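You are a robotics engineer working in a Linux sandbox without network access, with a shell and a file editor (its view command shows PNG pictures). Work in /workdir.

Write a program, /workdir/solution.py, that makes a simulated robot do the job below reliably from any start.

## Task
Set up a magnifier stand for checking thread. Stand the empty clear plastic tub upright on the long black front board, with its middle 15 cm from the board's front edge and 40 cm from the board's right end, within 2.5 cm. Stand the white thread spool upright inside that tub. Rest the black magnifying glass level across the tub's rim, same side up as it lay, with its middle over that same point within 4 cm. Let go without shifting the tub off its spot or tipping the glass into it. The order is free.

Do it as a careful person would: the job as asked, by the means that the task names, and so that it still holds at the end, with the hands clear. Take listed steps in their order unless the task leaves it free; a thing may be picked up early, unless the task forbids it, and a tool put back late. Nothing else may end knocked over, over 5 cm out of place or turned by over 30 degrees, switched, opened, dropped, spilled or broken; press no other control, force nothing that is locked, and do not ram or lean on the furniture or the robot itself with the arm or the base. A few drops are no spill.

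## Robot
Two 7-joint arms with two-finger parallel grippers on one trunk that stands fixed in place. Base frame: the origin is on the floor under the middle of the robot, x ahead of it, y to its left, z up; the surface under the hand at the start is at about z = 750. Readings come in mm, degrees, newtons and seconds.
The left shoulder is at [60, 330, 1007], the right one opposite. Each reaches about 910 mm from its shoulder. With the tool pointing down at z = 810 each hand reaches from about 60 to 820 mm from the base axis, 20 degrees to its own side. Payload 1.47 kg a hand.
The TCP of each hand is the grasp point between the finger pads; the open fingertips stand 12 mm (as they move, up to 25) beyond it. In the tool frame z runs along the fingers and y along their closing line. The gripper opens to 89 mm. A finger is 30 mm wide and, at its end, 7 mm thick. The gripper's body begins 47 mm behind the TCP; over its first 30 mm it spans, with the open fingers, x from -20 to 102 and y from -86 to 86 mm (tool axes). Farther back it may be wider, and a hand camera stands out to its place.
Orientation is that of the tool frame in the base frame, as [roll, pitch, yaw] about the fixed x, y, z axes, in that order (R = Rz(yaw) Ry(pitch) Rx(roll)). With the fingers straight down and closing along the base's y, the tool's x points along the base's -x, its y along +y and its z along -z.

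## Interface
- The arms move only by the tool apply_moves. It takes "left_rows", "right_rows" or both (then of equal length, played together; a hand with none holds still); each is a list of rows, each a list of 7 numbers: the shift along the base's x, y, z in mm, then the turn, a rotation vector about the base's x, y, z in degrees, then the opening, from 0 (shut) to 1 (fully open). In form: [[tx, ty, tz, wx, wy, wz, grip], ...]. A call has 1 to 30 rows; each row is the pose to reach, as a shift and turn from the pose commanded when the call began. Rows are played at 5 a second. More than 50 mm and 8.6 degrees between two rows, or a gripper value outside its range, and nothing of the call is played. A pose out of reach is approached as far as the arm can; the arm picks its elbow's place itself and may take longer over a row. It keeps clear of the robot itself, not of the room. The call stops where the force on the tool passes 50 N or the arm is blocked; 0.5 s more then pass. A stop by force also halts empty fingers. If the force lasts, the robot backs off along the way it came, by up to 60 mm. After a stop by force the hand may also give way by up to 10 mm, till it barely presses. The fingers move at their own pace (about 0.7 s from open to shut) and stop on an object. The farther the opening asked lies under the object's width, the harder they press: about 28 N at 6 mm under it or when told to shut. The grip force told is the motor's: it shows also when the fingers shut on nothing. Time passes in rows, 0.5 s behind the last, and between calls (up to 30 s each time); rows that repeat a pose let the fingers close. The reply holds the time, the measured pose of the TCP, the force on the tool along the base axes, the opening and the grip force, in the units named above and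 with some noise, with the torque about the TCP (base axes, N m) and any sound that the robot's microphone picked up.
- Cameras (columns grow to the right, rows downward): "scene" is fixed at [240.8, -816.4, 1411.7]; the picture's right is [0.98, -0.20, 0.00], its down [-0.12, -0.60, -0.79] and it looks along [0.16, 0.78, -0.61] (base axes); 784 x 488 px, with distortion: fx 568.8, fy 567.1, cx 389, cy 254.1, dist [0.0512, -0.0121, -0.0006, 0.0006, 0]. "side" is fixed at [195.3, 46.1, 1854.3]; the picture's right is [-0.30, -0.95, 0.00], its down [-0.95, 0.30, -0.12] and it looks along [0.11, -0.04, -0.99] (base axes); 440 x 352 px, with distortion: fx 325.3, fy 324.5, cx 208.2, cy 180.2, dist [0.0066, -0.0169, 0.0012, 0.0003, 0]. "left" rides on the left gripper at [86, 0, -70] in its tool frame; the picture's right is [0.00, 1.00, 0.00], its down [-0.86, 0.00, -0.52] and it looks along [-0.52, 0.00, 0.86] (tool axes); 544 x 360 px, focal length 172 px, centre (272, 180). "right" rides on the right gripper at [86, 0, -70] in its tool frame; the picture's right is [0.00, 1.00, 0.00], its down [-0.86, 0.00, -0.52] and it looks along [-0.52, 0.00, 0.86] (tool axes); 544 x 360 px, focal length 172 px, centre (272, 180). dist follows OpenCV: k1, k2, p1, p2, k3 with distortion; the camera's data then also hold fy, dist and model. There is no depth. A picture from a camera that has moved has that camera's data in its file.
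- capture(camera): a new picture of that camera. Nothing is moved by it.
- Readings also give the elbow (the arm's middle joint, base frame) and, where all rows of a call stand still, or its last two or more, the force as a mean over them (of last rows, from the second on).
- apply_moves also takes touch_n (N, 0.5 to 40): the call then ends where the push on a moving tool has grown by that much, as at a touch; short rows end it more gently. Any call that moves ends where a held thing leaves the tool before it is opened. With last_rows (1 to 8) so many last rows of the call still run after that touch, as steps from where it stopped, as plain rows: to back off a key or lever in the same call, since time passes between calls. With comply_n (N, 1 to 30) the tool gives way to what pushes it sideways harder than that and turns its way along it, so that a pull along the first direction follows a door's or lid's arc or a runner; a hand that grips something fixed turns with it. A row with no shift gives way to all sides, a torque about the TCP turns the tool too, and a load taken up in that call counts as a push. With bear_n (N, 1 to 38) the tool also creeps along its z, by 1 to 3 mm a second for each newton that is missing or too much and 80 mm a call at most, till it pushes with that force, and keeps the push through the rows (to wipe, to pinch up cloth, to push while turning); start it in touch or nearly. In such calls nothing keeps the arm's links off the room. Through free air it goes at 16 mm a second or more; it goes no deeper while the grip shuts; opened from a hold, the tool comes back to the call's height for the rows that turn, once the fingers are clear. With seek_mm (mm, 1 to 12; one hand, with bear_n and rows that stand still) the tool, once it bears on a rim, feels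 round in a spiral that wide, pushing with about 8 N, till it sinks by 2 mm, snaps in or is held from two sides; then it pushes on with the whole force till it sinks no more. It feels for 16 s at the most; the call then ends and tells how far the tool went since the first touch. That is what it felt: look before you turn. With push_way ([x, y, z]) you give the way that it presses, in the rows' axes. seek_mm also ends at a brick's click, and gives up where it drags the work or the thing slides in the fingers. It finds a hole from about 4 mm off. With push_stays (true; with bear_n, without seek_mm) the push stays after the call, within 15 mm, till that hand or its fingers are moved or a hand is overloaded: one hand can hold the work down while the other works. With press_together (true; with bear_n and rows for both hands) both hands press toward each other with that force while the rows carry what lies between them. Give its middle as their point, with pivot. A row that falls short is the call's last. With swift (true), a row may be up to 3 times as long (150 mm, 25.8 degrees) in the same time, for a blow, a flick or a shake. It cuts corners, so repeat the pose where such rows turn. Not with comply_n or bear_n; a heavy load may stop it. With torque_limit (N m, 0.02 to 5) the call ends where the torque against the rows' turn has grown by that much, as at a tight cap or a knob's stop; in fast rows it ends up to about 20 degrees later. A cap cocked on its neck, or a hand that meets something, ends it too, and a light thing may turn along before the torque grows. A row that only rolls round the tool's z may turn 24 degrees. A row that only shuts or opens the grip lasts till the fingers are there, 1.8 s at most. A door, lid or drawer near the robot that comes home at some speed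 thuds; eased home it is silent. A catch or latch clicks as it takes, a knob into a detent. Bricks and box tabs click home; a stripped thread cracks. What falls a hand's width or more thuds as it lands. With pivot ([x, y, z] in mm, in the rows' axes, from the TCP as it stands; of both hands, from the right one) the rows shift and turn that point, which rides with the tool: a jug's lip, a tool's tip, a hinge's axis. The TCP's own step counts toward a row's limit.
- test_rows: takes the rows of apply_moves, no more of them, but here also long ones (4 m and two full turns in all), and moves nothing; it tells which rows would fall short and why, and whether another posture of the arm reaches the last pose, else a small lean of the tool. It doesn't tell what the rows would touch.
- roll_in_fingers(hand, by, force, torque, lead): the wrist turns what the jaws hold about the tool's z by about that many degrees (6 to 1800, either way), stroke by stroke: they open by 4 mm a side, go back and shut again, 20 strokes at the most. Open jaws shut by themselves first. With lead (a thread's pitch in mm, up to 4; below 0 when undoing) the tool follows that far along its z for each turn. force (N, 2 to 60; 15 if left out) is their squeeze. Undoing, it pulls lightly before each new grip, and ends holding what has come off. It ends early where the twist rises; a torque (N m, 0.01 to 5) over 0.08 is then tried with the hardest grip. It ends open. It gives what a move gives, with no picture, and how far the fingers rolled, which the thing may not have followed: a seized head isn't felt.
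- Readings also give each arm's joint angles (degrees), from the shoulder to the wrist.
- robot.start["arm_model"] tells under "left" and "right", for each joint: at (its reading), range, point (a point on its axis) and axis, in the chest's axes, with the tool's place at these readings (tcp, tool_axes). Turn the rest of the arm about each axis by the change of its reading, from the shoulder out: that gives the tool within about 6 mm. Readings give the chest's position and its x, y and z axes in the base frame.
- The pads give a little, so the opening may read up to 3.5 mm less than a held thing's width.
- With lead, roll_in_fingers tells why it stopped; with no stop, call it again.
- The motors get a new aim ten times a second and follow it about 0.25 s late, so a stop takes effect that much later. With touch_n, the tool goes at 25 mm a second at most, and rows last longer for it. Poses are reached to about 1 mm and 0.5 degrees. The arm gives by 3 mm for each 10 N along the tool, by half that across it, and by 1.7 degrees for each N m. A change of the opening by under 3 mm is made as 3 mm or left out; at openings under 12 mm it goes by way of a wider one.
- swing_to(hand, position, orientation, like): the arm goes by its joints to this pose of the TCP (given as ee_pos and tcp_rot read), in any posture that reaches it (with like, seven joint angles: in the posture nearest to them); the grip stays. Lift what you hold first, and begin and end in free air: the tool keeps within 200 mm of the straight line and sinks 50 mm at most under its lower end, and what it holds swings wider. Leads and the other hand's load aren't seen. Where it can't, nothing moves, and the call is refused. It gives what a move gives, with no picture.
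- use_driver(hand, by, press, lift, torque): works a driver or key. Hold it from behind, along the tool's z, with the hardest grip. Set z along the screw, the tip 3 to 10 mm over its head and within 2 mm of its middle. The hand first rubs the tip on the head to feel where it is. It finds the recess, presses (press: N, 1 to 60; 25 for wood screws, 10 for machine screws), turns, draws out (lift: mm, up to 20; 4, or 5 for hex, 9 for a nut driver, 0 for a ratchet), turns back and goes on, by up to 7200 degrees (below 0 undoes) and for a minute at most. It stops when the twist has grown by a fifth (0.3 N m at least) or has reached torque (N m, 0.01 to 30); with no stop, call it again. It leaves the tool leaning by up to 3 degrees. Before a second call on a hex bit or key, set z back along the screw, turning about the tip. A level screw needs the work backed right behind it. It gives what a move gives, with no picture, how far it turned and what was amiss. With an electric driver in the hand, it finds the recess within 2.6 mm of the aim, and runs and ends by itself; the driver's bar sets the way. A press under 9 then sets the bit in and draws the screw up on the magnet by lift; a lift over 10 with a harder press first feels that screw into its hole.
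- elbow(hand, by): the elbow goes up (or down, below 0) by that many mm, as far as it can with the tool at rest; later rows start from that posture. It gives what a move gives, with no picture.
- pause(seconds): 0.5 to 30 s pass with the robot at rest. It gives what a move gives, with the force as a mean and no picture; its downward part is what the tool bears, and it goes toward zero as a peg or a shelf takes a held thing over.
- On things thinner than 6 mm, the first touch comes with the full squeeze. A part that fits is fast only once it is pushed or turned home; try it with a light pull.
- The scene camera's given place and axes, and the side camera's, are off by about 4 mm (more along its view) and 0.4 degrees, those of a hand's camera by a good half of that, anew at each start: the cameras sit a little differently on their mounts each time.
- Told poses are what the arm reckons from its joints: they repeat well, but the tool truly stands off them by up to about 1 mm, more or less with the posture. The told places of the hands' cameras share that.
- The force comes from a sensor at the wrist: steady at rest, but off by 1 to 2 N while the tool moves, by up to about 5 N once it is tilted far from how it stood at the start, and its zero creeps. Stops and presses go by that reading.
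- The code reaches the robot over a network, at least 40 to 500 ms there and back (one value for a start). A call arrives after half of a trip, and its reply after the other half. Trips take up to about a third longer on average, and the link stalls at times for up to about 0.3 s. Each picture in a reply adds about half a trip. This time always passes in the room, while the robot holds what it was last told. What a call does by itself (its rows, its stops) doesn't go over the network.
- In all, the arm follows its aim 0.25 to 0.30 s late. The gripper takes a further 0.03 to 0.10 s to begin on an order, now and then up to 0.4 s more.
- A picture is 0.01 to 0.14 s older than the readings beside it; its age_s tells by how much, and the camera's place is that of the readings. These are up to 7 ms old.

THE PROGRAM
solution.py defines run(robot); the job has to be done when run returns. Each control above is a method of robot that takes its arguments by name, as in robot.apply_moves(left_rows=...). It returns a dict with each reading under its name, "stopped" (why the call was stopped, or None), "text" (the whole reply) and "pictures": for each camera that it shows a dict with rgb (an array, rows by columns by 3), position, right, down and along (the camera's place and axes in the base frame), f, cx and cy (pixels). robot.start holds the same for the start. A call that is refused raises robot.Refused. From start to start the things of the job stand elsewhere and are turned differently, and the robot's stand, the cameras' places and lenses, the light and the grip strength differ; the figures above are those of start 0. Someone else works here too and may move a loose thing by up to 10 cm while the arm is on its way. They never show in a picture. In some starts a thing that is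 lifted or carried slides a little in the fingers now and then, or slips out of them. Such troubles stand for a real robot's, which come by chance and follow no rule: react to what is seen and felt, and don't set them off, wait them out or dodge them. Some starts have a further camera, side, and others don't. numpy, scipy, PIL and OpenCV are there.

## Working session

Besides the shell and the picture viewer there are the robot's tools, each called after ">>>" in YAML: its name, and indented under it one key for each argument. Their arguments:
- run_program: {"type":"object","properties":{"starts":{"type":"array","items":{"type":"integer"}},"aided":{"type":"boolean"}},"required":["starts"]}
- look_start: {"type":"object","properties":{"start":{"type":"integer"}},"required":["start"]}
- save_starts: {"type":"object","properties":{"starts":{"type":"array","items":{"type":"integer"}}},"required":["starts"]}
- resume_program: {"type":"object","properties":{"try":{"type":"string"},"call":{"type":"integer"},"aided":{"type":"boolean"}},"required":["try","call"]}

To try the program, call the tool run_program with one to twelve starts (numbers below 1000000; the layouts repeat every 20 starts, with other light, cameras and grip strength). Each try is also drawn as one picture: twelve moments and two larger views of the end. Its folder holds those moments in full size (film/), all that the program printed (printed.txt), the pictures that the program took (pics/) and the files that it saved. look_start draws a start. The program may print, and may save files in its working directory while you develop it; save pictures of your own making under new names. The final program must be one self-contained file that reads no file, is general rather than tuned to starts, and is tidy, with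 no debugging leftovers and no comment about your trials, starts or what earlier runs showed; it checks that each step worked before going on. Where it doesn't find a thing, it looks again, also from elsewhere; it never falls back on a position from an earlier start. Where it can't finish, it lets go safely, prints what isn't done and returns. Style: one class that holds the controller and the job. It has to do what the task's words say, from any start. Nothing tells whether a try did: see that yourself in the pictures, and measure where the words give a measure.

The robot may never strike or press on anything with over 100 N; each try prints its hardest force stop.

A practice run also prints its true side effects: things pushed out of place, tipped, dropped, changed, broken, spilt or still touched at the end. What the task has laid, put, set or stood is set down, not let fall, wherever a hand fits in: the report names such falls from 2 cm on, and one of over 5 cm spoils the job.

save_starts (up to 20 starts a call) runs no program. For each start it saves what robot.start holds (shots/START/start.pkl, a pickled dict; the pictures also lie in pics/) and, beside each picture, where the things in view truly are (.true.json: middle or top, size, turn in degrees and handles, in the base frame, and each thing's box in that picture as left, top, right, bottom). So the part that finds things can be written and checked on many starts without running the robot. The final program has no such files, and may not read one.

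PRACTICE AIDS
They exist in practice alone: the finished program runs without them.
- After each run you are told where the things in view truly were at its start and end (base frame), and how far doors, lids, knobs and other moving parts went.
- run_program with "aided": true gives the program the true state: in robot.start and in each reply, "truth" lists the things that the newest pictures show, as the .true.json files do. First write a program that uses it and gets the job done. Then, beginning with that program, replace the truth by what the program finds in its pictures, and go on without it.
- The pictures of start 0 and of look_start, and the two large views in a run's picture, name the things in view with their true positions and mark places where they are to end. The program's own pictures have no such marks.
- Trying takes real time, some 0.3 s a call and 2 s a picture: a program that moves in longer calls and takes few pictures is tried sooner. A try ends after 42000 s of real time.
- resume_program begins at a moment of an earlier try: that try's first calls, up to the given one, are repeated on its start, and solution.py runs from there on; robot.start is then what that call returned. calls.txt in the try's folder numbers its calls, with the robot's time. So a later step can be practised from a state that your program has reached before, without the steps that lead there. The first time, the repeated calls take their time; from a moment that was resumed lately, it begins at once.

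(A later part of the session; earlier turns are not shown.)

>>> run_program:
  starts: [110,111,112,113,114,115,116,117,118,119]
  aided: false

```text
start 110: the program ran to its end; ended at 222 s after 95 calls; force stops 0; side effects: none; picture: runs/018_start110/film.png
truly, at the start (base frame, mm): weighing tub middle [460.0, 256.0, 783.0], turned 0.0 degrees; dark front board top [425.0, 355.0, 750.0], turned -90.0 degrees; thread spool middle [494.0, -282.0, 771.0], turned -143.0 degrees; empty tub top [460.0, 256.0, 754.0], turned 0.0 degrees; magnifying glass middle [720.0, 50.0, 772.0], turned 0.0 degrees; size label middle [638.0, -245.0, 749.0], turned 20.0 degrees; size label middle [632.0, -215.0, 749.0], turned 0.0 degrees; size label middle [677.0, -245.0, 749.0], turned -21.0 degrees; size label middle [631.0, -185.0, 749.0], turned -16.0 degrees; size label middle [672.0, -215.0, 749.0], turned -34.0 degrees; size label middle [676.0, -186.0, 749.0], turned 1.0 degrees; size label middle [713.0, -245.0, 749.0], turned -8.0 degrees; size label middle [636.0, -154.0, 749.0], turned 21.0 degrees; sorting tray middle [675.0, -170.0, 753.0], turned -90.0 degrees; size label middle [721.0, -215.0, 749.0], turned -10.0 degrees; size label middle [675.0, -154.0, 749.0], turned -2.0 degrees
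truly, at the end (base frame, mm): weighing tub middle [449.0, -88.0, 783.0], turned 0.0 degrees; dark front board top [425.0, 355.0, 750.0], turned -90.0 degrees; thread spool middle [449.0, -89.0, 775.0], turned -136.0 degrees; empty tub top [449.0, -88.0, 754.0], turned 0.0 degrees; magnifying glass middle [448.0, -89.0, 825.0], turned 0.0 degrees; pen middle [687.0, 430.0, 753.0], turned 14.0 degrees; marker middle [706.0, 395.0, 759.0], turned -70.0 degrees; size label middle [638.0, -245.0, 749.0], turned 20.0 degrees; notebook middle [685.0, 323.0, 754.0], turned -158.0 degrees; size label middle [632.0, -215.0, 749.0], turned 0.0 degrees
truly, parts that move: kitchen scale tare button slides from 0 (shut) to 2 (open) mm: -0 at the start, -0 to -0 on the way, -0 at the end
The magnifier stand is set up.

start 111: the program ran to its end; ended at 207 s after 94 calls; force stops 0; side effects: none; picture: runs/018_start111/film.png
truly, at the start (base frame, mm): weighing tub middle [422.0, 181.0, 783.0], turned 0.0 degrees; dark front board top [375.0, 405.0, 750.0], turned -90.0 degrees; thread spool middle [317.0, -162.0, 771.0], turned 90.0 degrees; empty tub top [422.0, 181.0, 754.0], turned 0.0 degrees; magnifying glass middle [670.0, 100.0, 772.0], turned 0.0 degrees; kitchen scale tare button middle [569.0, 45.0, 764.0], slid to -0.0 (shut 0.0, open 2.0); kitchen scale middle [655.0, 100.0, 754.0], turned -90.0 degrees; tape roll middle [720.0, 260.0, 1327.0], turned -94.0 degrees; size label middle [587.0, -45.0, 749.0], turned 19.0 degrees; size label middle [581.0, -135.0, 749.0], turned -16.0 degrees; size label middle [581.0, -74.0, 749.0], turned 26.0 degrees; size label middle [586.0, -104.0, 749.0], turned 21.0 degrees; size label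 middle [582.0, -165.0, 749.0], turned 0.0 degrees; size label middle [588.0, -195.0, 749.0], turned 20.0 degrees; size label middle [630.0, -45.0, 749.0], turned -20.0 degrees; notebook middle [635.0, 373.0, 754.0], turned -158.0 degrees
truly, at the end (base frame, mm): weighing tub middle [403.0, -38.0, 783.0], turned 0.0 degrees; dark front board top [375.0, 405.0, 750.0], turned -90.0 degrees; thread spool middle [403.0, -37.0, 775.0], turned 90.0 degrees; empty tub top [403.0, -38.0, 754.0], turned 0.0 degrees; magnifying glass middle [406.0, -37.0, 825.0], turned -1.0 degrees; pen middle [637.0, 480.0, 753.0], turned 14.0 degrees; marker middle [656.0, 445.0, 759.0], turned -70.0 degrees; notebook middle [635.0, 373.0, 754.0], turned -158.0 degrees; ledger middle [676.0, 384.0, 747.0], turned -90.0 degrees; size label middle [588.0, -195.0, 749.0], turned 20.0 degrees; marker cap middle [710.0, 464.0, 759.0], turned -70.0 degrees; S and M label tub middle [711.0, 565.0, 790.0], turned -93.0 degrees; plastic mailer middle [697.0, 337.0, 753.0], its own corners [[651.0, 436.0, 761.0], [634.0, 248.0, 750.0], [744.0, 238.0, 750.0], [760.0, 427.0, 750.0]], 100% lying open; size label middle [582.0, -165.0, 749.0], turned 0.0 degrees; size label middle [627.0, -194.0, 749.0], turned -21.0 degrees
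truly, parts that move: kitchen scale tare button slides from 0 (shut) to 2 (open) mm: -0 at the start, -0 to -0 on the way, -0 at the end
The magnifier stand is set up.

start 112: the program ran to its end; ended at 230 s after 99 calls; force stops 0; side effects: none; picture: runs/018_start112/film.png
truly, at the start (base frame, mm): weighing tub middle [366.0, 378.0, 783.0], turned 0.0 degrees; dark front board top [325.0, 405.0, 750.0], turned -90.0 degrees; thread spool middle [336.0, -374.0, 771.0], turned -100.0 degrees; empty tub top [366.0, 378.0, 754.0], turned 0.0 degrees; magnifying glass middle [620.0, 100.0, 772.0], turned 0.0 degrees; size label middle [532.0, -165.0, 749.0], turned 0.0 degrees; size label middle [538.0, -195.0, 749.0], turned 20.0 degrees; size label middle [531.0, -135.0, 749.0], turned -16.0 degrees; kitchen scale tare button middle [519.0, 45.0, 764.0], slid to -0.0 (shut 0.0, open 2.0); size label middle [536.0, -104.0, 749.0], turned 21.0 degrees; size label middle [572.0, -165.0, 749.0], turned -34.0 degrees; size label middle [577.0, -195.0, 749.0], turned -21.0 degrees; size label middle [531.0, -75.0, 749.0], turned 26.0 degrees; size label middle [576.0, -136.0, 749.0], turned 1.0 degrees; sorting tray middle [575.0, -120.0, 753.0], turned -90.0 degrees; size label middle [575.0, -104.0, 749.0], turned -2.0 degrees
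truly, at the end (base frame, mm): weighing tub middle [353.0, -39.0, 783.0], turned 0.0 degrees; dark front board top [325.0, 405.0, 750.0], turned -90.0 degrees; thread spool middle [354.0, -36.0, 775.0], turned -80.0 degrees; empty tub top [353.0, -39.0, 754.0], turned 0.0 degrees; magnifying glass middle [356.0, -37.0, 825.0], turned -1.0 degrees; pen middle [587.0, 480.0, 753.0], turned 14.0 degrees; marker middle [606.0, 445.0, 759.0], turned -70.0 degrees; notebook middle [585.0, 373.0, 754.0], turned -158.0 degrees; ledger middle [627.0, 384.0, 747.0], turned -90.0 degrees; marker cap middle [660.0, 464.0, 759.0], turned -70.0 degrees; S and M label tub middle [662.0, 565.0, 790.0], turned -93.0 degrees; plastic mailer middle [648.0, 337.0, 753.0], its own corners [[601.0, 436.0, 761.0], [584.0, 248.0, 750.0], [694.0, 238.0, 750.0], [710.0, 427.0, 750.0]], 100% lying open; size label middle [538.0, -195.0, 749.0], turned 20.0 degrees; size label middle [532.0, -165.0, 749.0], turned 0.0 degrees; size label middle [577.0, -195.0, 749.0], turned -21.0 degrees; size label middle [572.0, -165.0, 749.0], turned -34.0 degrees
truly, parts that move: kitchen scale tare button slides from 0 (shut) to 2 (open) mm: -0 at the start, -0 to -0 on the way, -0 at the end
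The magnifier stand is set up.

start 113: the program ran to its end; ended at 190 s after 87 calls; force stops 0; side effects: none; picture: runs/018_start113/film.png
truly, at the start (base frame, mm): weighing tub middle [422.0, 181.0, 783.0], turned 0.0 degrees; dark front board top [375.0, 355.0, 750.0], turned -90.0 degrees; thread spool middle [265.0, -89.0, 771.0], turned -90.0 degrees; empty tub top [422.0, 181.0, 754.0], turned 0.0 degrees; magnifying glass middle [670.0, 50.0, 772.0], turned 0.0 degrees; size label middle [581.0, -185.0, 749.0], turned -16.0 degrees; size label middle [581.0, -125.0, 749.0], turned 26.0 degrees; size label middle [586.0, -154.0, 749.0], turned 21.0 degrees; size label middle [582.0, -215.0, 749.0], turned 0.0 degrees; size label middle [587.0, -95.0, 749.0], turned 19.0 degrees; size label middle [588.0, -245.0, 749.0], turned 20.0 degrees; kitchen scale tare button middle [569.0, -5.0, 764.0], slid to -0.0 (shut 0.0, open 2.0); size label middle [625.0, -154.0, 749.0], turned -2.0 degrees; sorting tray middle [625.0, -170.0, 753.0], turned -90.0 degrees; size label middle [626.0, -186.0, 749.0], turned 1.0 degrees; size label middle [622.0, -215.0, 749.0], turned -34.0 degrees
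truly, at the end (base frame, mm): weighing tub middle [400.0, -86.0, 783.0], turned 0.0 degrees; dark front board top [375.0, 355.0, 750.0], turned -90.0 degrees; thread spool middle [401.0, -85.0, 775.0], turned -90.0 degrees; empty tub top [400.0, -86.0, 754.0], turned 0.0 degrees; magnifying glass middle [400.0, -86.0, 825.0], turned 1.0 degrees; pen middle [637.0, 430.0, 753.0], turned 14.0 degrees; marker middle [656.0, 395.0, 759.0], turned -70.0 degrees; notebook middle [635.0, 323.0, 754.0], turned -158.0 degrees; size label middle [588.0, -245.0, 749.0], turned 20.0 degrees; size label middle [582.0, -215.0, 749.0], turned 0.0 degrees; S and M label tub middle [712.0, 515.0, 790.0], turned -93.0 degrees; size label middle [627.0, -245.0, 749.0], turned -21.0 degrees; ledger middle [677.0, 334.0, 747.0], turned -90.0 degrees; size label middle [581.0, -185.0, 749.0], turned -16.0 degrees; marker cap middle [710.0, 414.0, 759.0], turned -70.0 degrees; size label middle [622.0, -215.0, 749.0], turned -34.0 degrees
truly, parts that move: kitchen scale tare button slides from 0 (shut) to 2 (open) mm: -0 at the start, -0 to -0 on the way, -0 at the end
The magnifier stand is set up.

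start 114: the program ran to its end; ended at 177 s after 91 calls; force stops 0; side effects: none; picture: runs/018_start114/film.png
truly, at the start (base frame, mm): weighing tub middle [369.0, 306.0, 783.0], turned 0.0 degrees; dark front board top [325.0, 405.0, 750.0], turned -90.0 degrees; thread spool middle [310.0, -370.0, 771.0], turned 131.0 degrees; empty tub top [369.0, 306.0, 754.0], turned 0.0 degrees; magnifying glass middle [620.0, 100.0, 772.0], turned 0.0 degrees; kitchen scale tare button middle [519.0, 45.0, 764.0], slid to -0.0 (shut 0.0, open 2.0); size label middle [538.0, -195.0, 749.0], turned 20.0 degrees; size label middle [532.0, -165.0, 749.0], turned 0.0 degrees; size label middle [531.0, -135.0, 749.0], turned -16.0 degrees; kitchen scale middle [605.0, 100.0, 754.0], turned -90.0 degrees; size label middle [536.0, -104.0, 749.0], turned 21.0 degrees; size label middle [577.0, -195.0, 749.0], turned -21.0 degrees; size label middle [572.0, -165.0, 749.0], turned -34.0 degrees; size label middle [531.0, -75.0, 749.0], turned 26.0 degrees; size label middle [576.0, -136.0, 749.0], turned 1.0 degrees; notebook middle [585.0, 373.0, 754.0], turned -158.0 degrees
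truly, at the end (base frame, mm): weighing tub middle [355.0, -40.0, 783.0], turned 0.0 degrees; dark front board top [325.0, 405.0, 750.0], turned -90.0 degrees; thread spool middle [359.0, -41.0, 775.0], turned 153.0 degrees; empty tub top [355.0, -40.0, 754.0], turned 0.0 degrees; magnifying glass middle [357.0, -41.0, 825.0], turned 0.0 degrees; pen middle [587.0, 480.0, 753.0], turned 14.0 degrees; marker middle [606.0, 445.0, 759.0], turned -70.0 degrees; notebook middle [585.0, 373.0, 754.0], turned -158.0 degrees; ledger middle [627.0, 384.0, 747.0], turned -90.0 degrees; marker cap middle [660.0, 464.0, 759.0], turned -70.0 degrees; S and M label tub middle [662.0, 565.0, 790.0], turned -93.0 degrees; plastic mailer middle [648.0, 337.0, 753.0], its own corners [[601.0, 436.0, 761.0], [584.0, 248.0, 750.0], [694.0, 238.0, 750.0], [710.0, 427.0, 750.0]], 100% lying open; size label middle [538.0, -195.0, 749.0], turned 20.0 degrees; size label middle [532.0, -165.0, 749.0], turned 0.0 degrees; size label middle [577.0, -195.0, 749.0], turned -21.0 degrees; size label middle [572.0, -165.0, 749.0], turned -34.0 degrees
truly, parts that move: kitchen scale tare button slides from 0 (shut) to 2 (open) mm: -0 at the start, -0 to -0 on the way, -0 at the end
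The magnifier stand is set up.

start 115: the program ran to its end; ended at 291 s after 133 calls; force stops 0; side effects: none; picture: runs/018_start115/film.png
truly, at the start (base frame, mm): weighing tub middle [438.0, 220.0, 783.0], turned 0.0 degrees; dark front board top [375.0, 355.0, 750.0], turned -90.0 degrees; thread spool middle [416.0, -364.0, 771.0], turned 59.0 degrees; empty tub top [438.0, 220.0, 754.0], turned 0.0 degrees; magnifying glass middle [670.0, 50.0, 772.0], turned 0.0 degrees; size label middle [588.0, -245.0, 749.0], turned 20.0 degrees; size label middle [582.0, -215.0, 749.0], turned 0.0 degrees; size label middle [627.0, -245.0, 749.0], turned -21.0 degrees; size label middle [581.0, -185.0, 749.0], turned -16.0 degrees; size label middle [622.0, -215.0, 749.0], turned -34.0 degrees; size label middle [586.0, -154.0, 749.0], turned 21.0 degrees; size label middle [663.0, -245.0, 749.0], turned -8.0 degrees; size label middle [626.0, -186.0, 749.0], turned 1.0 degrees; sorting tray middle [625.0, -170.0, 753.0], turned -90.0 degrees; size label middle [671.0, -215.0, 749.0], turned -10.0 degrees; size label middle [625.0, -154.0, 749.0], turned -2.0 degrees
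truly, at the end (base frame, mm): weighing tub middle [402.0, -89.0, 783.0], turned 0.0 degrees; dark front board top [375.0, 355.0, 750.0], turned -90.0 degrees; thread spool middle [407.0, -88.0, 775.0], turned 81.0 degrees; empty tub top [402.0, -89.0, 754.0], turned 0.0 degrees; magnifying glass middle [400.0, -90.0, 825.0], turned 0.0 degrees; pen middle [637.0, 430.0, 753.0], turned 14.0 degrees; marker middle [656.0, 395.0, 759.0], turned -70.0 degrees; notebook middle [635.0, 323.0, 754.0], turned -158.0 degrees; size label middle [588.0, -245.0, 749.0], turned 20.0 degrees; size label middle [582.0, -215.0, 749.0], turned 0.0 degrees; S and M label tub middle [712.0, 515.0, 790.0], turned -93.0 degrees; ledger middle [677.0, 334.0, 747.0], turned -90.0 degrees; size label middle [627.0, -245.0, 749.0], turned -21.0 degrees; size label middle [581.0, -185.0, 749.0], turned -16.0 degrees; marker cap middle [710.0, 414.0, 759.0], turned -70.0 degrees; size label middle [622.0, -215.0, 749.0], turned -34.0 degrees
truly, parts that move: kitchen scale tare button slides from 0 (shut) to 2 (open) mm: -0 at the start, -0 to -0 on the way, -0 at the end
Trouble: the load slipped out of the fingers.
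The magnifier stand is set up.

start 116: the program ran to its end; ended at 211 s after 87 calls; force stops 0; side effects: none; picture: runs/018_start116/film.png
truly, at the start (base frame, mm): weighing tub middle [429.0, 312.0, 783.0], turned 0.0 degrees; dark front board top [375.0, 405.0, 750.0], turned -90.0 degrees; thread spool middle [364.0, -289.0, 771.0], turned -56.0 degrees; empty tub top [429.0, 312.0, 754.0], turned 0.0 degrees; magnifying glass middle [670.0, 100.0, 772.0], turned 0.0 degrees; size label middle [581.0, -135.0, 749.0], turned -16.0 degrees; size label middle [581.0, -75.0, 749.0], turned 26.0 degrees; size label middle [586.0, -104.0, 749.0], turned 21.0 degrees; size label middle [582.0, -165.0, 749.0], turned 0.0 degrees; size label middle [587.0, -45.0, 749.0], turned 19.0 degrees; size label middle [588.0, -195.0, 749.0], turned 20.0 degrees; kitchen scale tare button middle [569.0, 45.0, 764.0], slid to -0.0 (shut 0.0, open 2.0); size label middle [625.0, -104.0, 749.0], turned -2.0 degrees; sorting tray middle [625.0, -120.0, 753.0], turned -90.0 degrees; size label middle [626.0, -136.0, 749.0], turned 1.0 degrees; size label middle [622.0, -165.0, 749.0], turned -34.0 degrees
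truly, at the end (base frame, mm): weighing tub middle [402.0, -41.0, 783.0], turned 0.0 degrees; dark front board top [375.0, 405.0, 750.0], turned -90.0 degrees; thread spool middle [404.0, -42.0, 775.0], turned -45.0 degrees; empty tub top [402.0, -41.0, 754.0], turned 0.0 degrees; magnifying glass middle [405.0, -41.0, 825.0], turned 3.0 degrees; pen middle [637.0, 480.0, 753.0], turned 14.0 degrees; marker middle [656.0, 445.0, 759.0], turned -70.0 degrees; notebook middle [635.0, 373.0, 754.0], turned -158.0 degrees; ledger middle [677.0, 384.0, 747.0], turned -90.0 degrees; size label middle [588.0, -195.0, 749.0], turned 20.0 degrees; marker cap middle [710.0, 464.0, 759.0], turned -70.0 degrees; S and M label tub middle [712.0, 565.0, 790.0], turned -93.0 degrees; plastic mailer middle [698.0, 337.0, 753.0], its own corners [[651.0, 436.0, 761.0], [634.0, 248.0, 750.0], [744.0, 238.0, 750.0], [760.0, 427.0, 750.0]], 100% lying open; size label middle [582.0, -165.0, 749.0], turned 0.0 degrees; size label middle [627.0, -195.0, 749.0], turned -21.0 degrees
truly, parts that move: kitchen scale tare button slides from 0 (shut) to 2 (open) mm: -0 at the start, -0 to -0 on the way, -0 at the end
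The magnifier stand is set up.

start 117: the program ran to its end; ended at 176 s after 87 calls; force stops 0; side effects: none; picture: runs/018_start117/film.png
truly, at the start (base frame, mm): weighing tub middle [468.0, 214.0, 783.0], turned 0.0 degrees; dark front board top [375.0, 355.0, 750.0], turned -90.0 degrees; thread spool middle [344.0, -407.0, 771.0], turned -47.0 degrees; empty tub top [468.0, 214.0, 754.0], turned 0.0 degrees; magnifying glass middle [670.0, 50.0, 772.0], turned 0.0 degrees; kitchen scale tare button middle [569.0, -5.0, 764.0], slid to -0.0 (shut 0.0, open 2.0); kitchen scale middle [655.0, 50.0, 754.0], turned -90.0 degrees; size label middle [588.0, -245.0, 749.0], turned 20.0 degrees; size label middle [582.0, -215.0, 749.0], turned 0.0 degrees; size label middle [581.0, -185.0, 749.0], turned -16.0 degrees; size label middle [586.0, -154.0, 749.0], turned 21.0 degrees; size label middle [587.0, -95.0, 749.0], turned 19.0 degrees; size label middle [627.0, -245.0, 749.0], turned -21.0 degrees; size label middle [622.0, -215.0, 749.0], turned -34.0 degrees; size label middle [581.0, -125.0, 749.0], turned 26.0 degrees; size label middle [626.0, -186.0, 749.0], turned 1.0 degrees
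truly, at the end (base frame, mm): weighing tub middle [397.0, -90.0, 783.0], turned 0.0 degrees; dark front board top [375.0, 355.0, 750.0], turned -90.0 degrees; thread spool middle [394.0, -89.0, 775.0], turned -27.0 degrees; empty tub top [397.0, -90.0, 754.0], turned 0.0 degrees; magnifying glass middle [391.0, -90.0, 825.0], turned 2.0 degrees; pen middle [637.0, 430.0, 753.0], turned 14.0 degrees; marker middle [656.0, 395.0, 759.0], turned -70.0 degrees; notebook middle [635.0, 323.0, 754.0], turned -158.0 degrees; size label middle [588.0, -245.0, 749.0], turned 20.0 degrees; size label middle [582.0, -215.0, 749.0], turned 0.0 degrees; S and M label tub middle [712.0, 515.0, 790.0], turned -93.0 degrees; size label middle [627.0, -245.0, 749.0], turned -21.0 degrees; ledger middle [677.0, 334.0, 747.0], turned -90.0 degrees; size label middle [581.0, -185.0, 749.0], turned -16.0 degrees; marker cap middle [710.0, 414.0, 759.0], turned -70.0 degrees; size label middle [622.0, -215.0, 749.0], turned -34.0 degrees
truly, parts that move: kitchen scale tare button slides from 0 (shut) to 2 (open) mm: -0 at the start, -0 to -0 on the way, -0 at the end
The magnifier stand is set up.

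start 118: the program ran to its end; ended at 179 s after 85 calls; force stops 0; side effects: none; picture: runs/018_start118/film.png
truly, at the start (base frame, mm): weighing tub middle [493.0, 161.0, 783.0], turned 0.0 degrees; dark front board top [425.0, 355.0, 750.0], turned -90.0 degrees; thread spool middle [460.0, -324.0, 771.0], turned 161.0 degrees; empty tub top [493.0, 161.0, 754.0], turned 0.0 degrees; magnifying glass middle [720.0, 50.0, 772.0], turned 0.0 degrees; kitchen scale tare button middle [619.0, -5.0, 764.0], slid to -0.0 (shut 0.0, open 2.0); size label middle [632.0, -215.0, 749.0], turned 0.0 degrees; size label middle [631.0, -185.0, 749.0], turned -16.0 degrees; size label middle [638.0, -245.0, 749.0], turned 20.0 degrees; size label middle [636.0, -154.0, 749.0], turned 21.0 degrees; size label middle [631.0, -125.0, 749.0], turned 26.0 degrees; kitchen scale middle [705.0, 50.0, 754.0], turned -90.0 degrees; size label middle [637.0, -95.0, 749.0], turned 19.0 degrees; size label middle [672.0, -215.0, 749.0], turned -34.0 degrees; size label middle [676.0, -186.0, 749.0], turned 1.0 degrees; size label middle [677.0, -245.0, 749.0], turned -21.0 degrees
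truly, at the end (base frame, mm): weighing tub middle [446.0, -89.0, 783.0], turned 0.0 degrees; dark front board top [425.0, 355.0, 750.0], turned -90.0 degrees; thread spool middle [447.0, -89.0, 775.0], turned 172.0 degrees; empty tub top [446.0, -89.0, 754.0], turned 0.0 degrees; magnifying glass middle [444.0, -89.0, 825.0], turned 1.0 degrees; pen middle [687.0, 430.0, 753.0], turned 14.0 degrees; marker middle [706.0, 395.0, 759.0], turned -70.0 degrees; size label middle [638.0, -245.0, 749.0], turned 20.0 degrees; notebook middle [685.0, 323.0, 754.0], turned -158.0 degrees; size label middle [632.0, -215.0, 749.0], turned 0.0 degrees
truly, parts that move: kitchen scale tare button slides from 0 (shut) to 2 (open) mm: -0 at the start, -0 to -0 on the way, -0 at the end
The magnifier stand is set up.

start 119: the program ran to its end; ended at 206 s after 94 calls; force stops 0; side effects: none; picture: runs/018_start119/film.png
truly, at the start (base frame, mm): weighing tub middle [395.0, 343.0, 783.0], turned 0.0 degrees; dark front board top [375.0, 355.0, 750.0], turned -90.0 degrees; thread spool middle [386.0, -435.0, 771.0], turned -178.0 degrees; empty tub top [395.0, 343.0, 754.0], turned 0.0 degrees; magnifying glass middle [670.0, 50.0, 772.0], turned 0.0 degrees; kitchen scale tare button middle [569.0, -5.0, 764.0], slid to -0.0 (shut 0.0, open 2.0); kitchen scale middle [655.0, 50.0, 754.0], turned -90.0 degrees; tape roll middle [720.0, 95.0, 1327.0], turned -71.0 degrees; size label middle [587.0, -95.0, 749.0], turned 19.0 degrees; size label middle [582.0, -215.0, 749.0], turned 0.0 degrees; tape roll middle [720.0, 210.0, 1327.0], turned -94.0 degrees; size label middle [588.0, -245.0, 749.0], turned 20.0 degrees; size label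 middle [581.0, -185.0, 749.0], turned -16.0 degrees; notebook middle [635.0, 323.0, 754.0], turned -158.0 degrees; size label middle [581.0, -125.0, 749.0], turned 26.0 degrees; size label middle [630.0, -95.0, 749.0], turned -20.0 degrees
truly, at the end (base frame, mm): weighing tub middle [398.0, -91.0, 783.0], turned 0.0 degrees; dark front board top [375.0, 355.0, 750.0], turned -90.0 degrees; thread spool middle [398.0, -94.0, 775.0], turned -149.0 degrees; empty tub top [398.0, -91.0, 754.0], turned 0.0 degrees; magnifying glass middle [397.0, -94.0, 825.0], turned -1.0 degrees; pen middle [637.0, 430.0, 753.0], turned 14.0 degrees; marker middle [656.0, 395.0, 759.0], turned -70.0 degrees; notebook middle [635.0, 323.0, 754.0], turned -158.0 degrees; size label middle [588.0, -245.0, 749.0], turned 20.0 degrees; size label middle [582.0, -215.0, 749.0], turned 0.0 degrees; S and M label tub middle [712.0, 515.0, 790.0], turned -93.0 degrees; size label middle [627.0, -245.0, 749.0], turned -21.0 degrees; ledger middle [677.0, 334.0, 747.0], turned -90.0 degrees; size label middle [581.0, -185.0, 749.0], turned -16.0 degrees; marker cap middle [710.0, 414.0, 759.0], turned -70.0 degrees; size label middle [622.0, -215.0, 749.0], turned -34.0 degrees
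truly, parts that move: kitchen scale tare button slides from 0 (shut) to 2 (open) mm: -0 at the start, -0 to -0 on the way, -0 at the end
The magnifier stand is set up.
```

View /workdir/runs/018_start115/film.png

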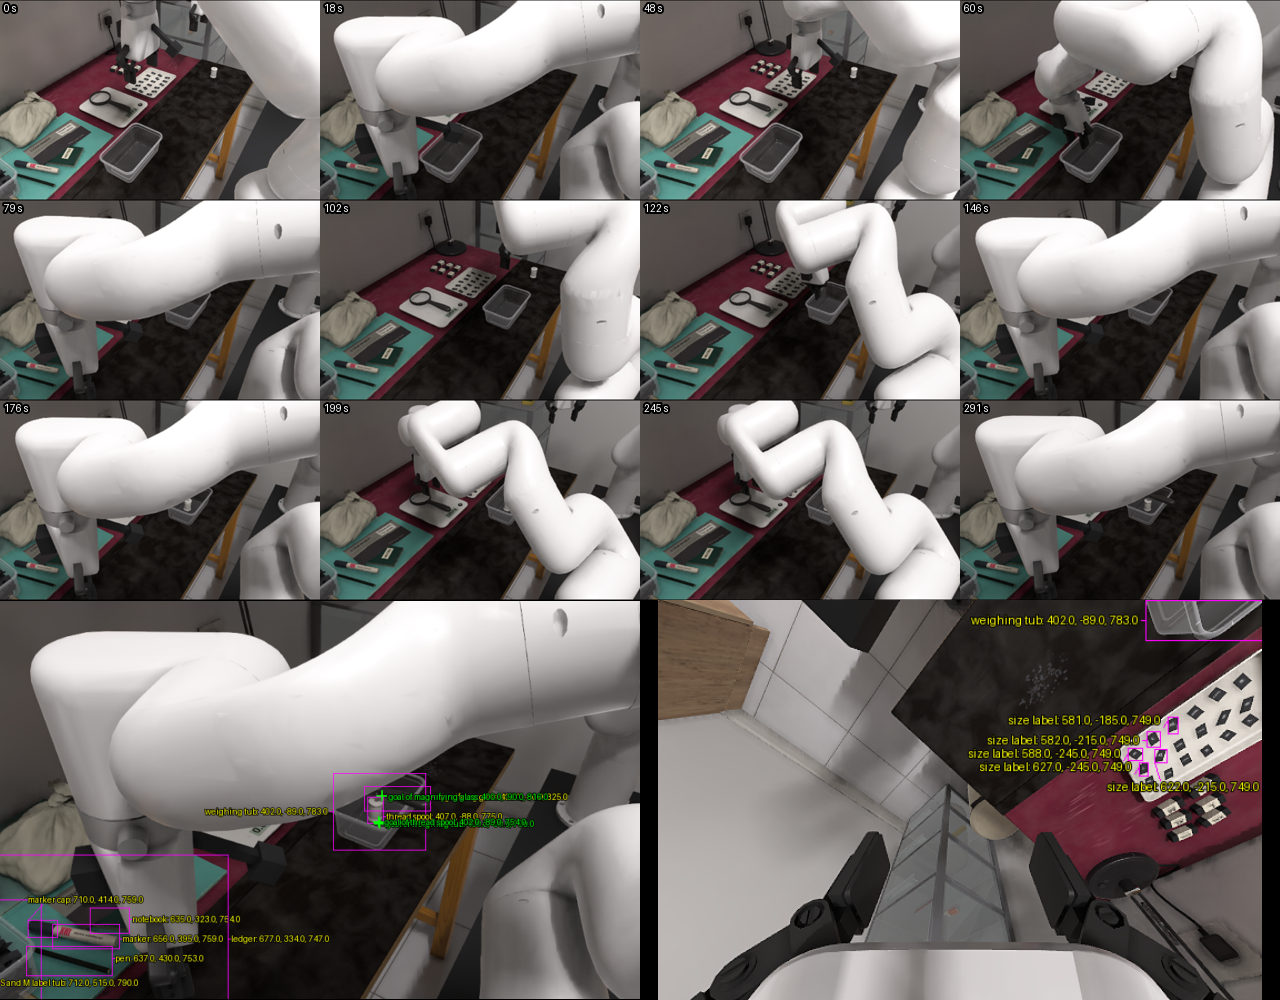

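View /workdir/runs/018_start117/film.png

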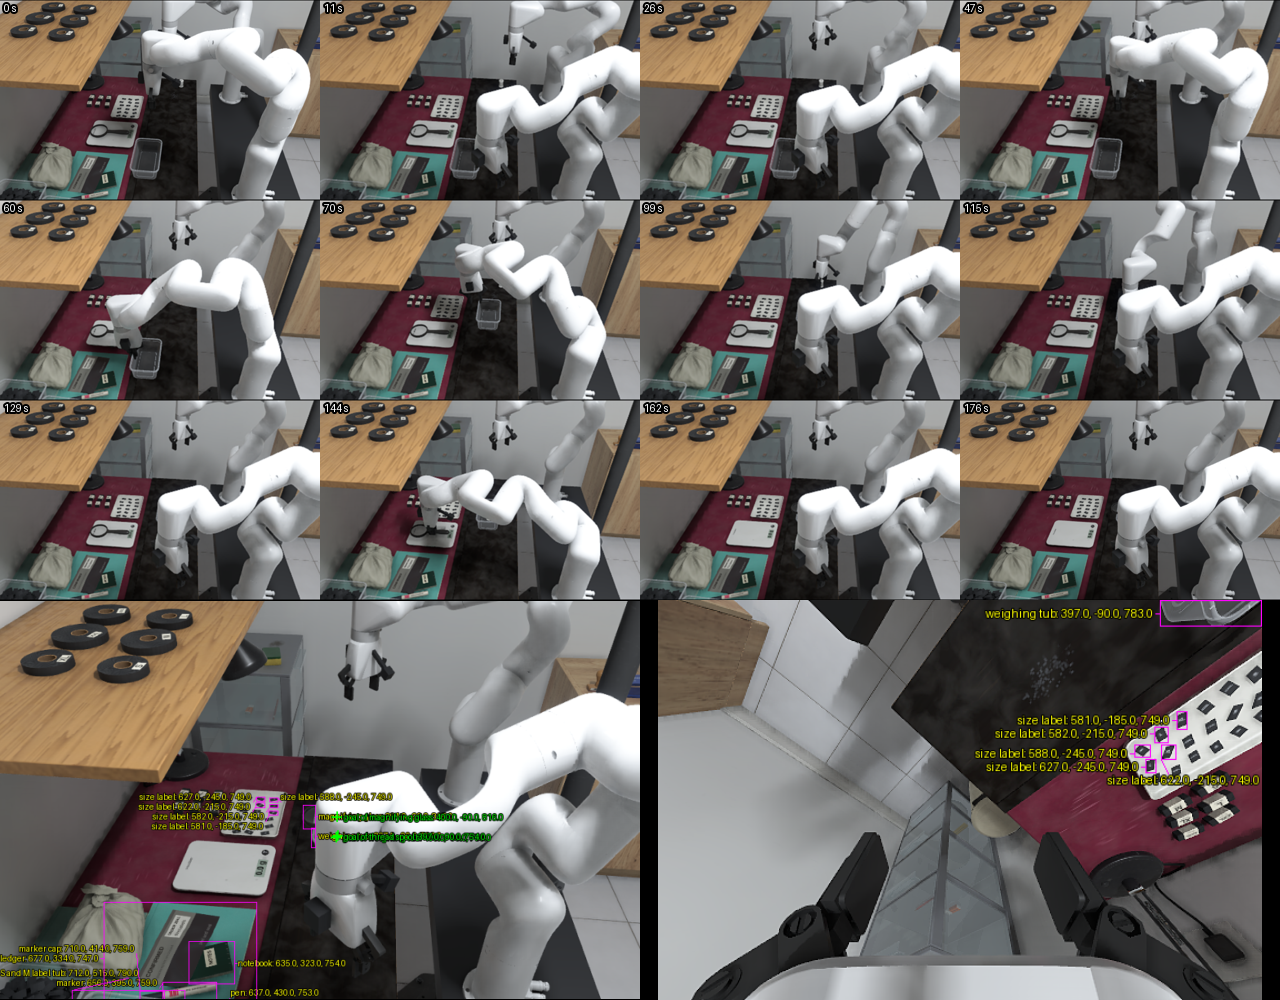

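```bash
cd /workdir && ls runs/018_start115 runs/018_start115/pics runs/018_start115/film && cut -c1-170 runs/018_start115/calls.txt
```

```text
runs/018_start115:
calls.txt
film
film.png
pics
printed.txt
solution.py

runs/018_start115/film:
00_0s.png
01_18s.png
02_48s.png
03_60s.png
04_79s.png
05_102s.png
06_122s.png
07_146s.png
08_176s.png
09_199s.png
10_245s.png
11_291s.png

runs/018_start115/pics:
000_left.json
000_left.png
000_right.json
000_right.png
000_scene.json
000_scene.png
000_side.json
000_side.png
008_right.json
008_right.png
010_right.json
010_right.png
013_right.json
013_right.png
015_right.json
015_right.png
020_left.json
020_left.png
023_left.json
023_left.png
025_left.json
025_left.png
028_left.json
028_left.png
031_left.json
031_left.png
035_left.json
035_left.png
051_right.json
051_right.png
053_right.json
053_right.png
059_left.json
059_left.png
061_left.json
061_left.png
066_left.json
066_left.png
079_right.json
079_right.png
082_right.json
082_right.png
085_right.json
085_right.png
087_right.json
087_right.png
091_right.json
091_right.png
096_right.json
096_right.png
106_right.json
106_right.png
108_right.json
108_right.png
113_left.json
113_left.png
115_left.json
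115_left.png
119_left.json
119_left.png
130_right.json
130_right.png
132_right.json
132_right.png
137_left.json
137_left.png
139_left.json
139_left.png
141_left.json
141_left.png
145_left.json
145_left.png
151_left.json
151_left.png
159_right.json
159_right.png
161_right.json
161_right.png
1 3.1 s apply_moves
2 5.5 s swing_to
3 7.8 s apply_moves
4 9.9 s swing_to
5 11.9 s apply_moves
6 12.2 s capture
7 14.5 s apply_moves
8 14.8 s capture
9 18.4 s apply_moves
10 18.7 s capture
11 20.8 s apply_moves
12 21.1 s capture
13 27.3 s apply_moves
14 29.5 s swing_to
15 31.7 s apply_moves
16 32.0 s capture
17 35.9 s apply_moves
18 36.2 s capture
19 38.3 s apply_moves
20 38.6 s capture
21 47.8 s apply_moves
22 48.0 s capture
23 53.2 s apply_moves
24 53.4 s capture
25 55.4 s apply_moves
26 59.6 s apply_moves
27 59.9 s capture
28 61.9 s apply_moves
29 63.3 s apply_moves
30 67.2 s apply_moves
31 68.5 s apply_moves
32 69.6 s apply_moves
33 71.0 s apply_moves
34 72.6 s apply_moves
35 74.3 s apply_moves
36 78.7 s apply_moves
37 80.8 s swing_to
38 83.8 s apply_moves
39 84.0 s capture
40 86.2 s apply_moves
41 86.4 s capture
42 96.8 s apply_moves
43 98.6 s swing_to
44 102.5 s apply_moves
45 102.7 s capture
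46 107.6 s apply_moves
47 107.9 s capture
48 110.1 s apply_moves
49 114.3 s apply_moves
50 114.6 s capture
51 116.6 s apply_moves
52 118.0 s apply_moves
53 119.2 s apply_moves
54 121.7 s apply_moves
55 123.3 s apply_moves
56 125.1 s apply_moves
57 126.1 s apply_moves
58 130.7 s apply_moves
59 132.8 s swing_to
60 135.8 s apply_moves
61 136.1 s capture
62 138.2 s apply_moves
63 138.5 s capture
64 145.8 s apply_moves
65 146.1 s capture
66 149.1 s apply_moves
67 149.4 s capture
68 151.3 s apply_moves
69 155.5 s apply_moves
70 155.8 s capture
71 157.8 s apply_moves
72 159.3 s apply_moves
73 165.5 s apply_moves
74 165.8 s capture
75 167.6 s apply_moves
76 169.9 s apply_moves
77 170.9 s apply_moves
78 172.3 s apply_moves
79 173.7 s apply_moves
80 175.6 s apply_moves
81 176.5 s apply_moves
82 178.1 s apply_moves
83 178.4 s capture
84 180.7 s apply_moves
85 180.9 s capture
86 187.5 s apply_moves
87 188.9 s swing_to
88 192.9 s apply_moves
89 193.2 s capture
90 196.3 s apply_moves
91 196.6 s capture
92 199.5 s apply_moves
93 203.5 s apply_moves
94 203.8 s capture
95 205.8 s apply_moves
96 207.2 s apply_moves
97 207.9 s apply_moves
98 209.3 s apply_moves
99 211.1 s apply_moves
100 212.2 s apply_moves
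101 215.6 s apply_moves
102 216.6 s swing_to
103 219.6 s apply_moves
104 219.8 s capture
105 221.9 s apply_moves
106 222.2 s capture
107 230.8 s apply_moves
108 232.7 s swing_to
109 236.2 s apply_moves
110 236.5 s capture
111 239.2 s apply_moves
112 239.4 s capture
113 241.8 s apply_moves
114 242.1 s capture
115 244.8 s apply_moves
116 249.8 s apply_moves
117 250.1 s capture
118 252.0 s apply_moves
119 253.4 s apply_moves
120 257.4 s apply_moves
121 262.2 s apply_moves
122 262.5 s capture
123 265.6 s apply_moves
124 267.0 s apply_moves
125 269.0 s apply_moves
126 273.3 s apply_moves
127 274.4 s swing_to
128 276.6 s apply_moves
129 276.8 s capture
130 278.9 s apply_moves
131 279.3 s capture
132 288.7 s apply_moves
133 290.5 s swing_to
```

```bash
cd /workdir && python3 - <<'E'
from PIL import Image, ImageDraw
import glob
def sheet(files, out, cols):
    ims=[Image.open(f).convert('RGB') for f in files]
    w,h=ims[0].size
    S=Image.new('RGB',(w*cols,h*(-(-len(ims)//cols))))
    for i,(f,im) in enumerate(zip(files,ims)):
        ImageDraw.Draw(im).text((4,4),f.split('/')[1][4:]+' '+f.split('/')[-1],fill=(255,255,0))
        S.paste(im,((i%cols)*w,(i//cols)*h))
    S.save(out)
d='runs/018_start115/pics/'
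sheet([d+n+'.png' for n in ('051_right','079_right','115_left','139_left','141_left','161_right')],'chk115.png',3)
ends=[]
for s in range(110,120):
    f=sorted(glob.glob(f'runs/018_start{s}/pics/*_right.png'))[-1]
    ends.append(f)
ims=[]
S=Image.new('RGB',(5*320,2*260))
for i,f in enumerate(ends):
    im=Image.open(f).convert('RGB').crop((112,0,432,260))
    ImageDraw.Draw(im).text((4,4),f.split('/')[1][4:],fill=(255,255,0))
    S.paste(im,((i%5)*320,(i//5)*260))
S.save('ends110.png')
E
```

```text
(no output)
```

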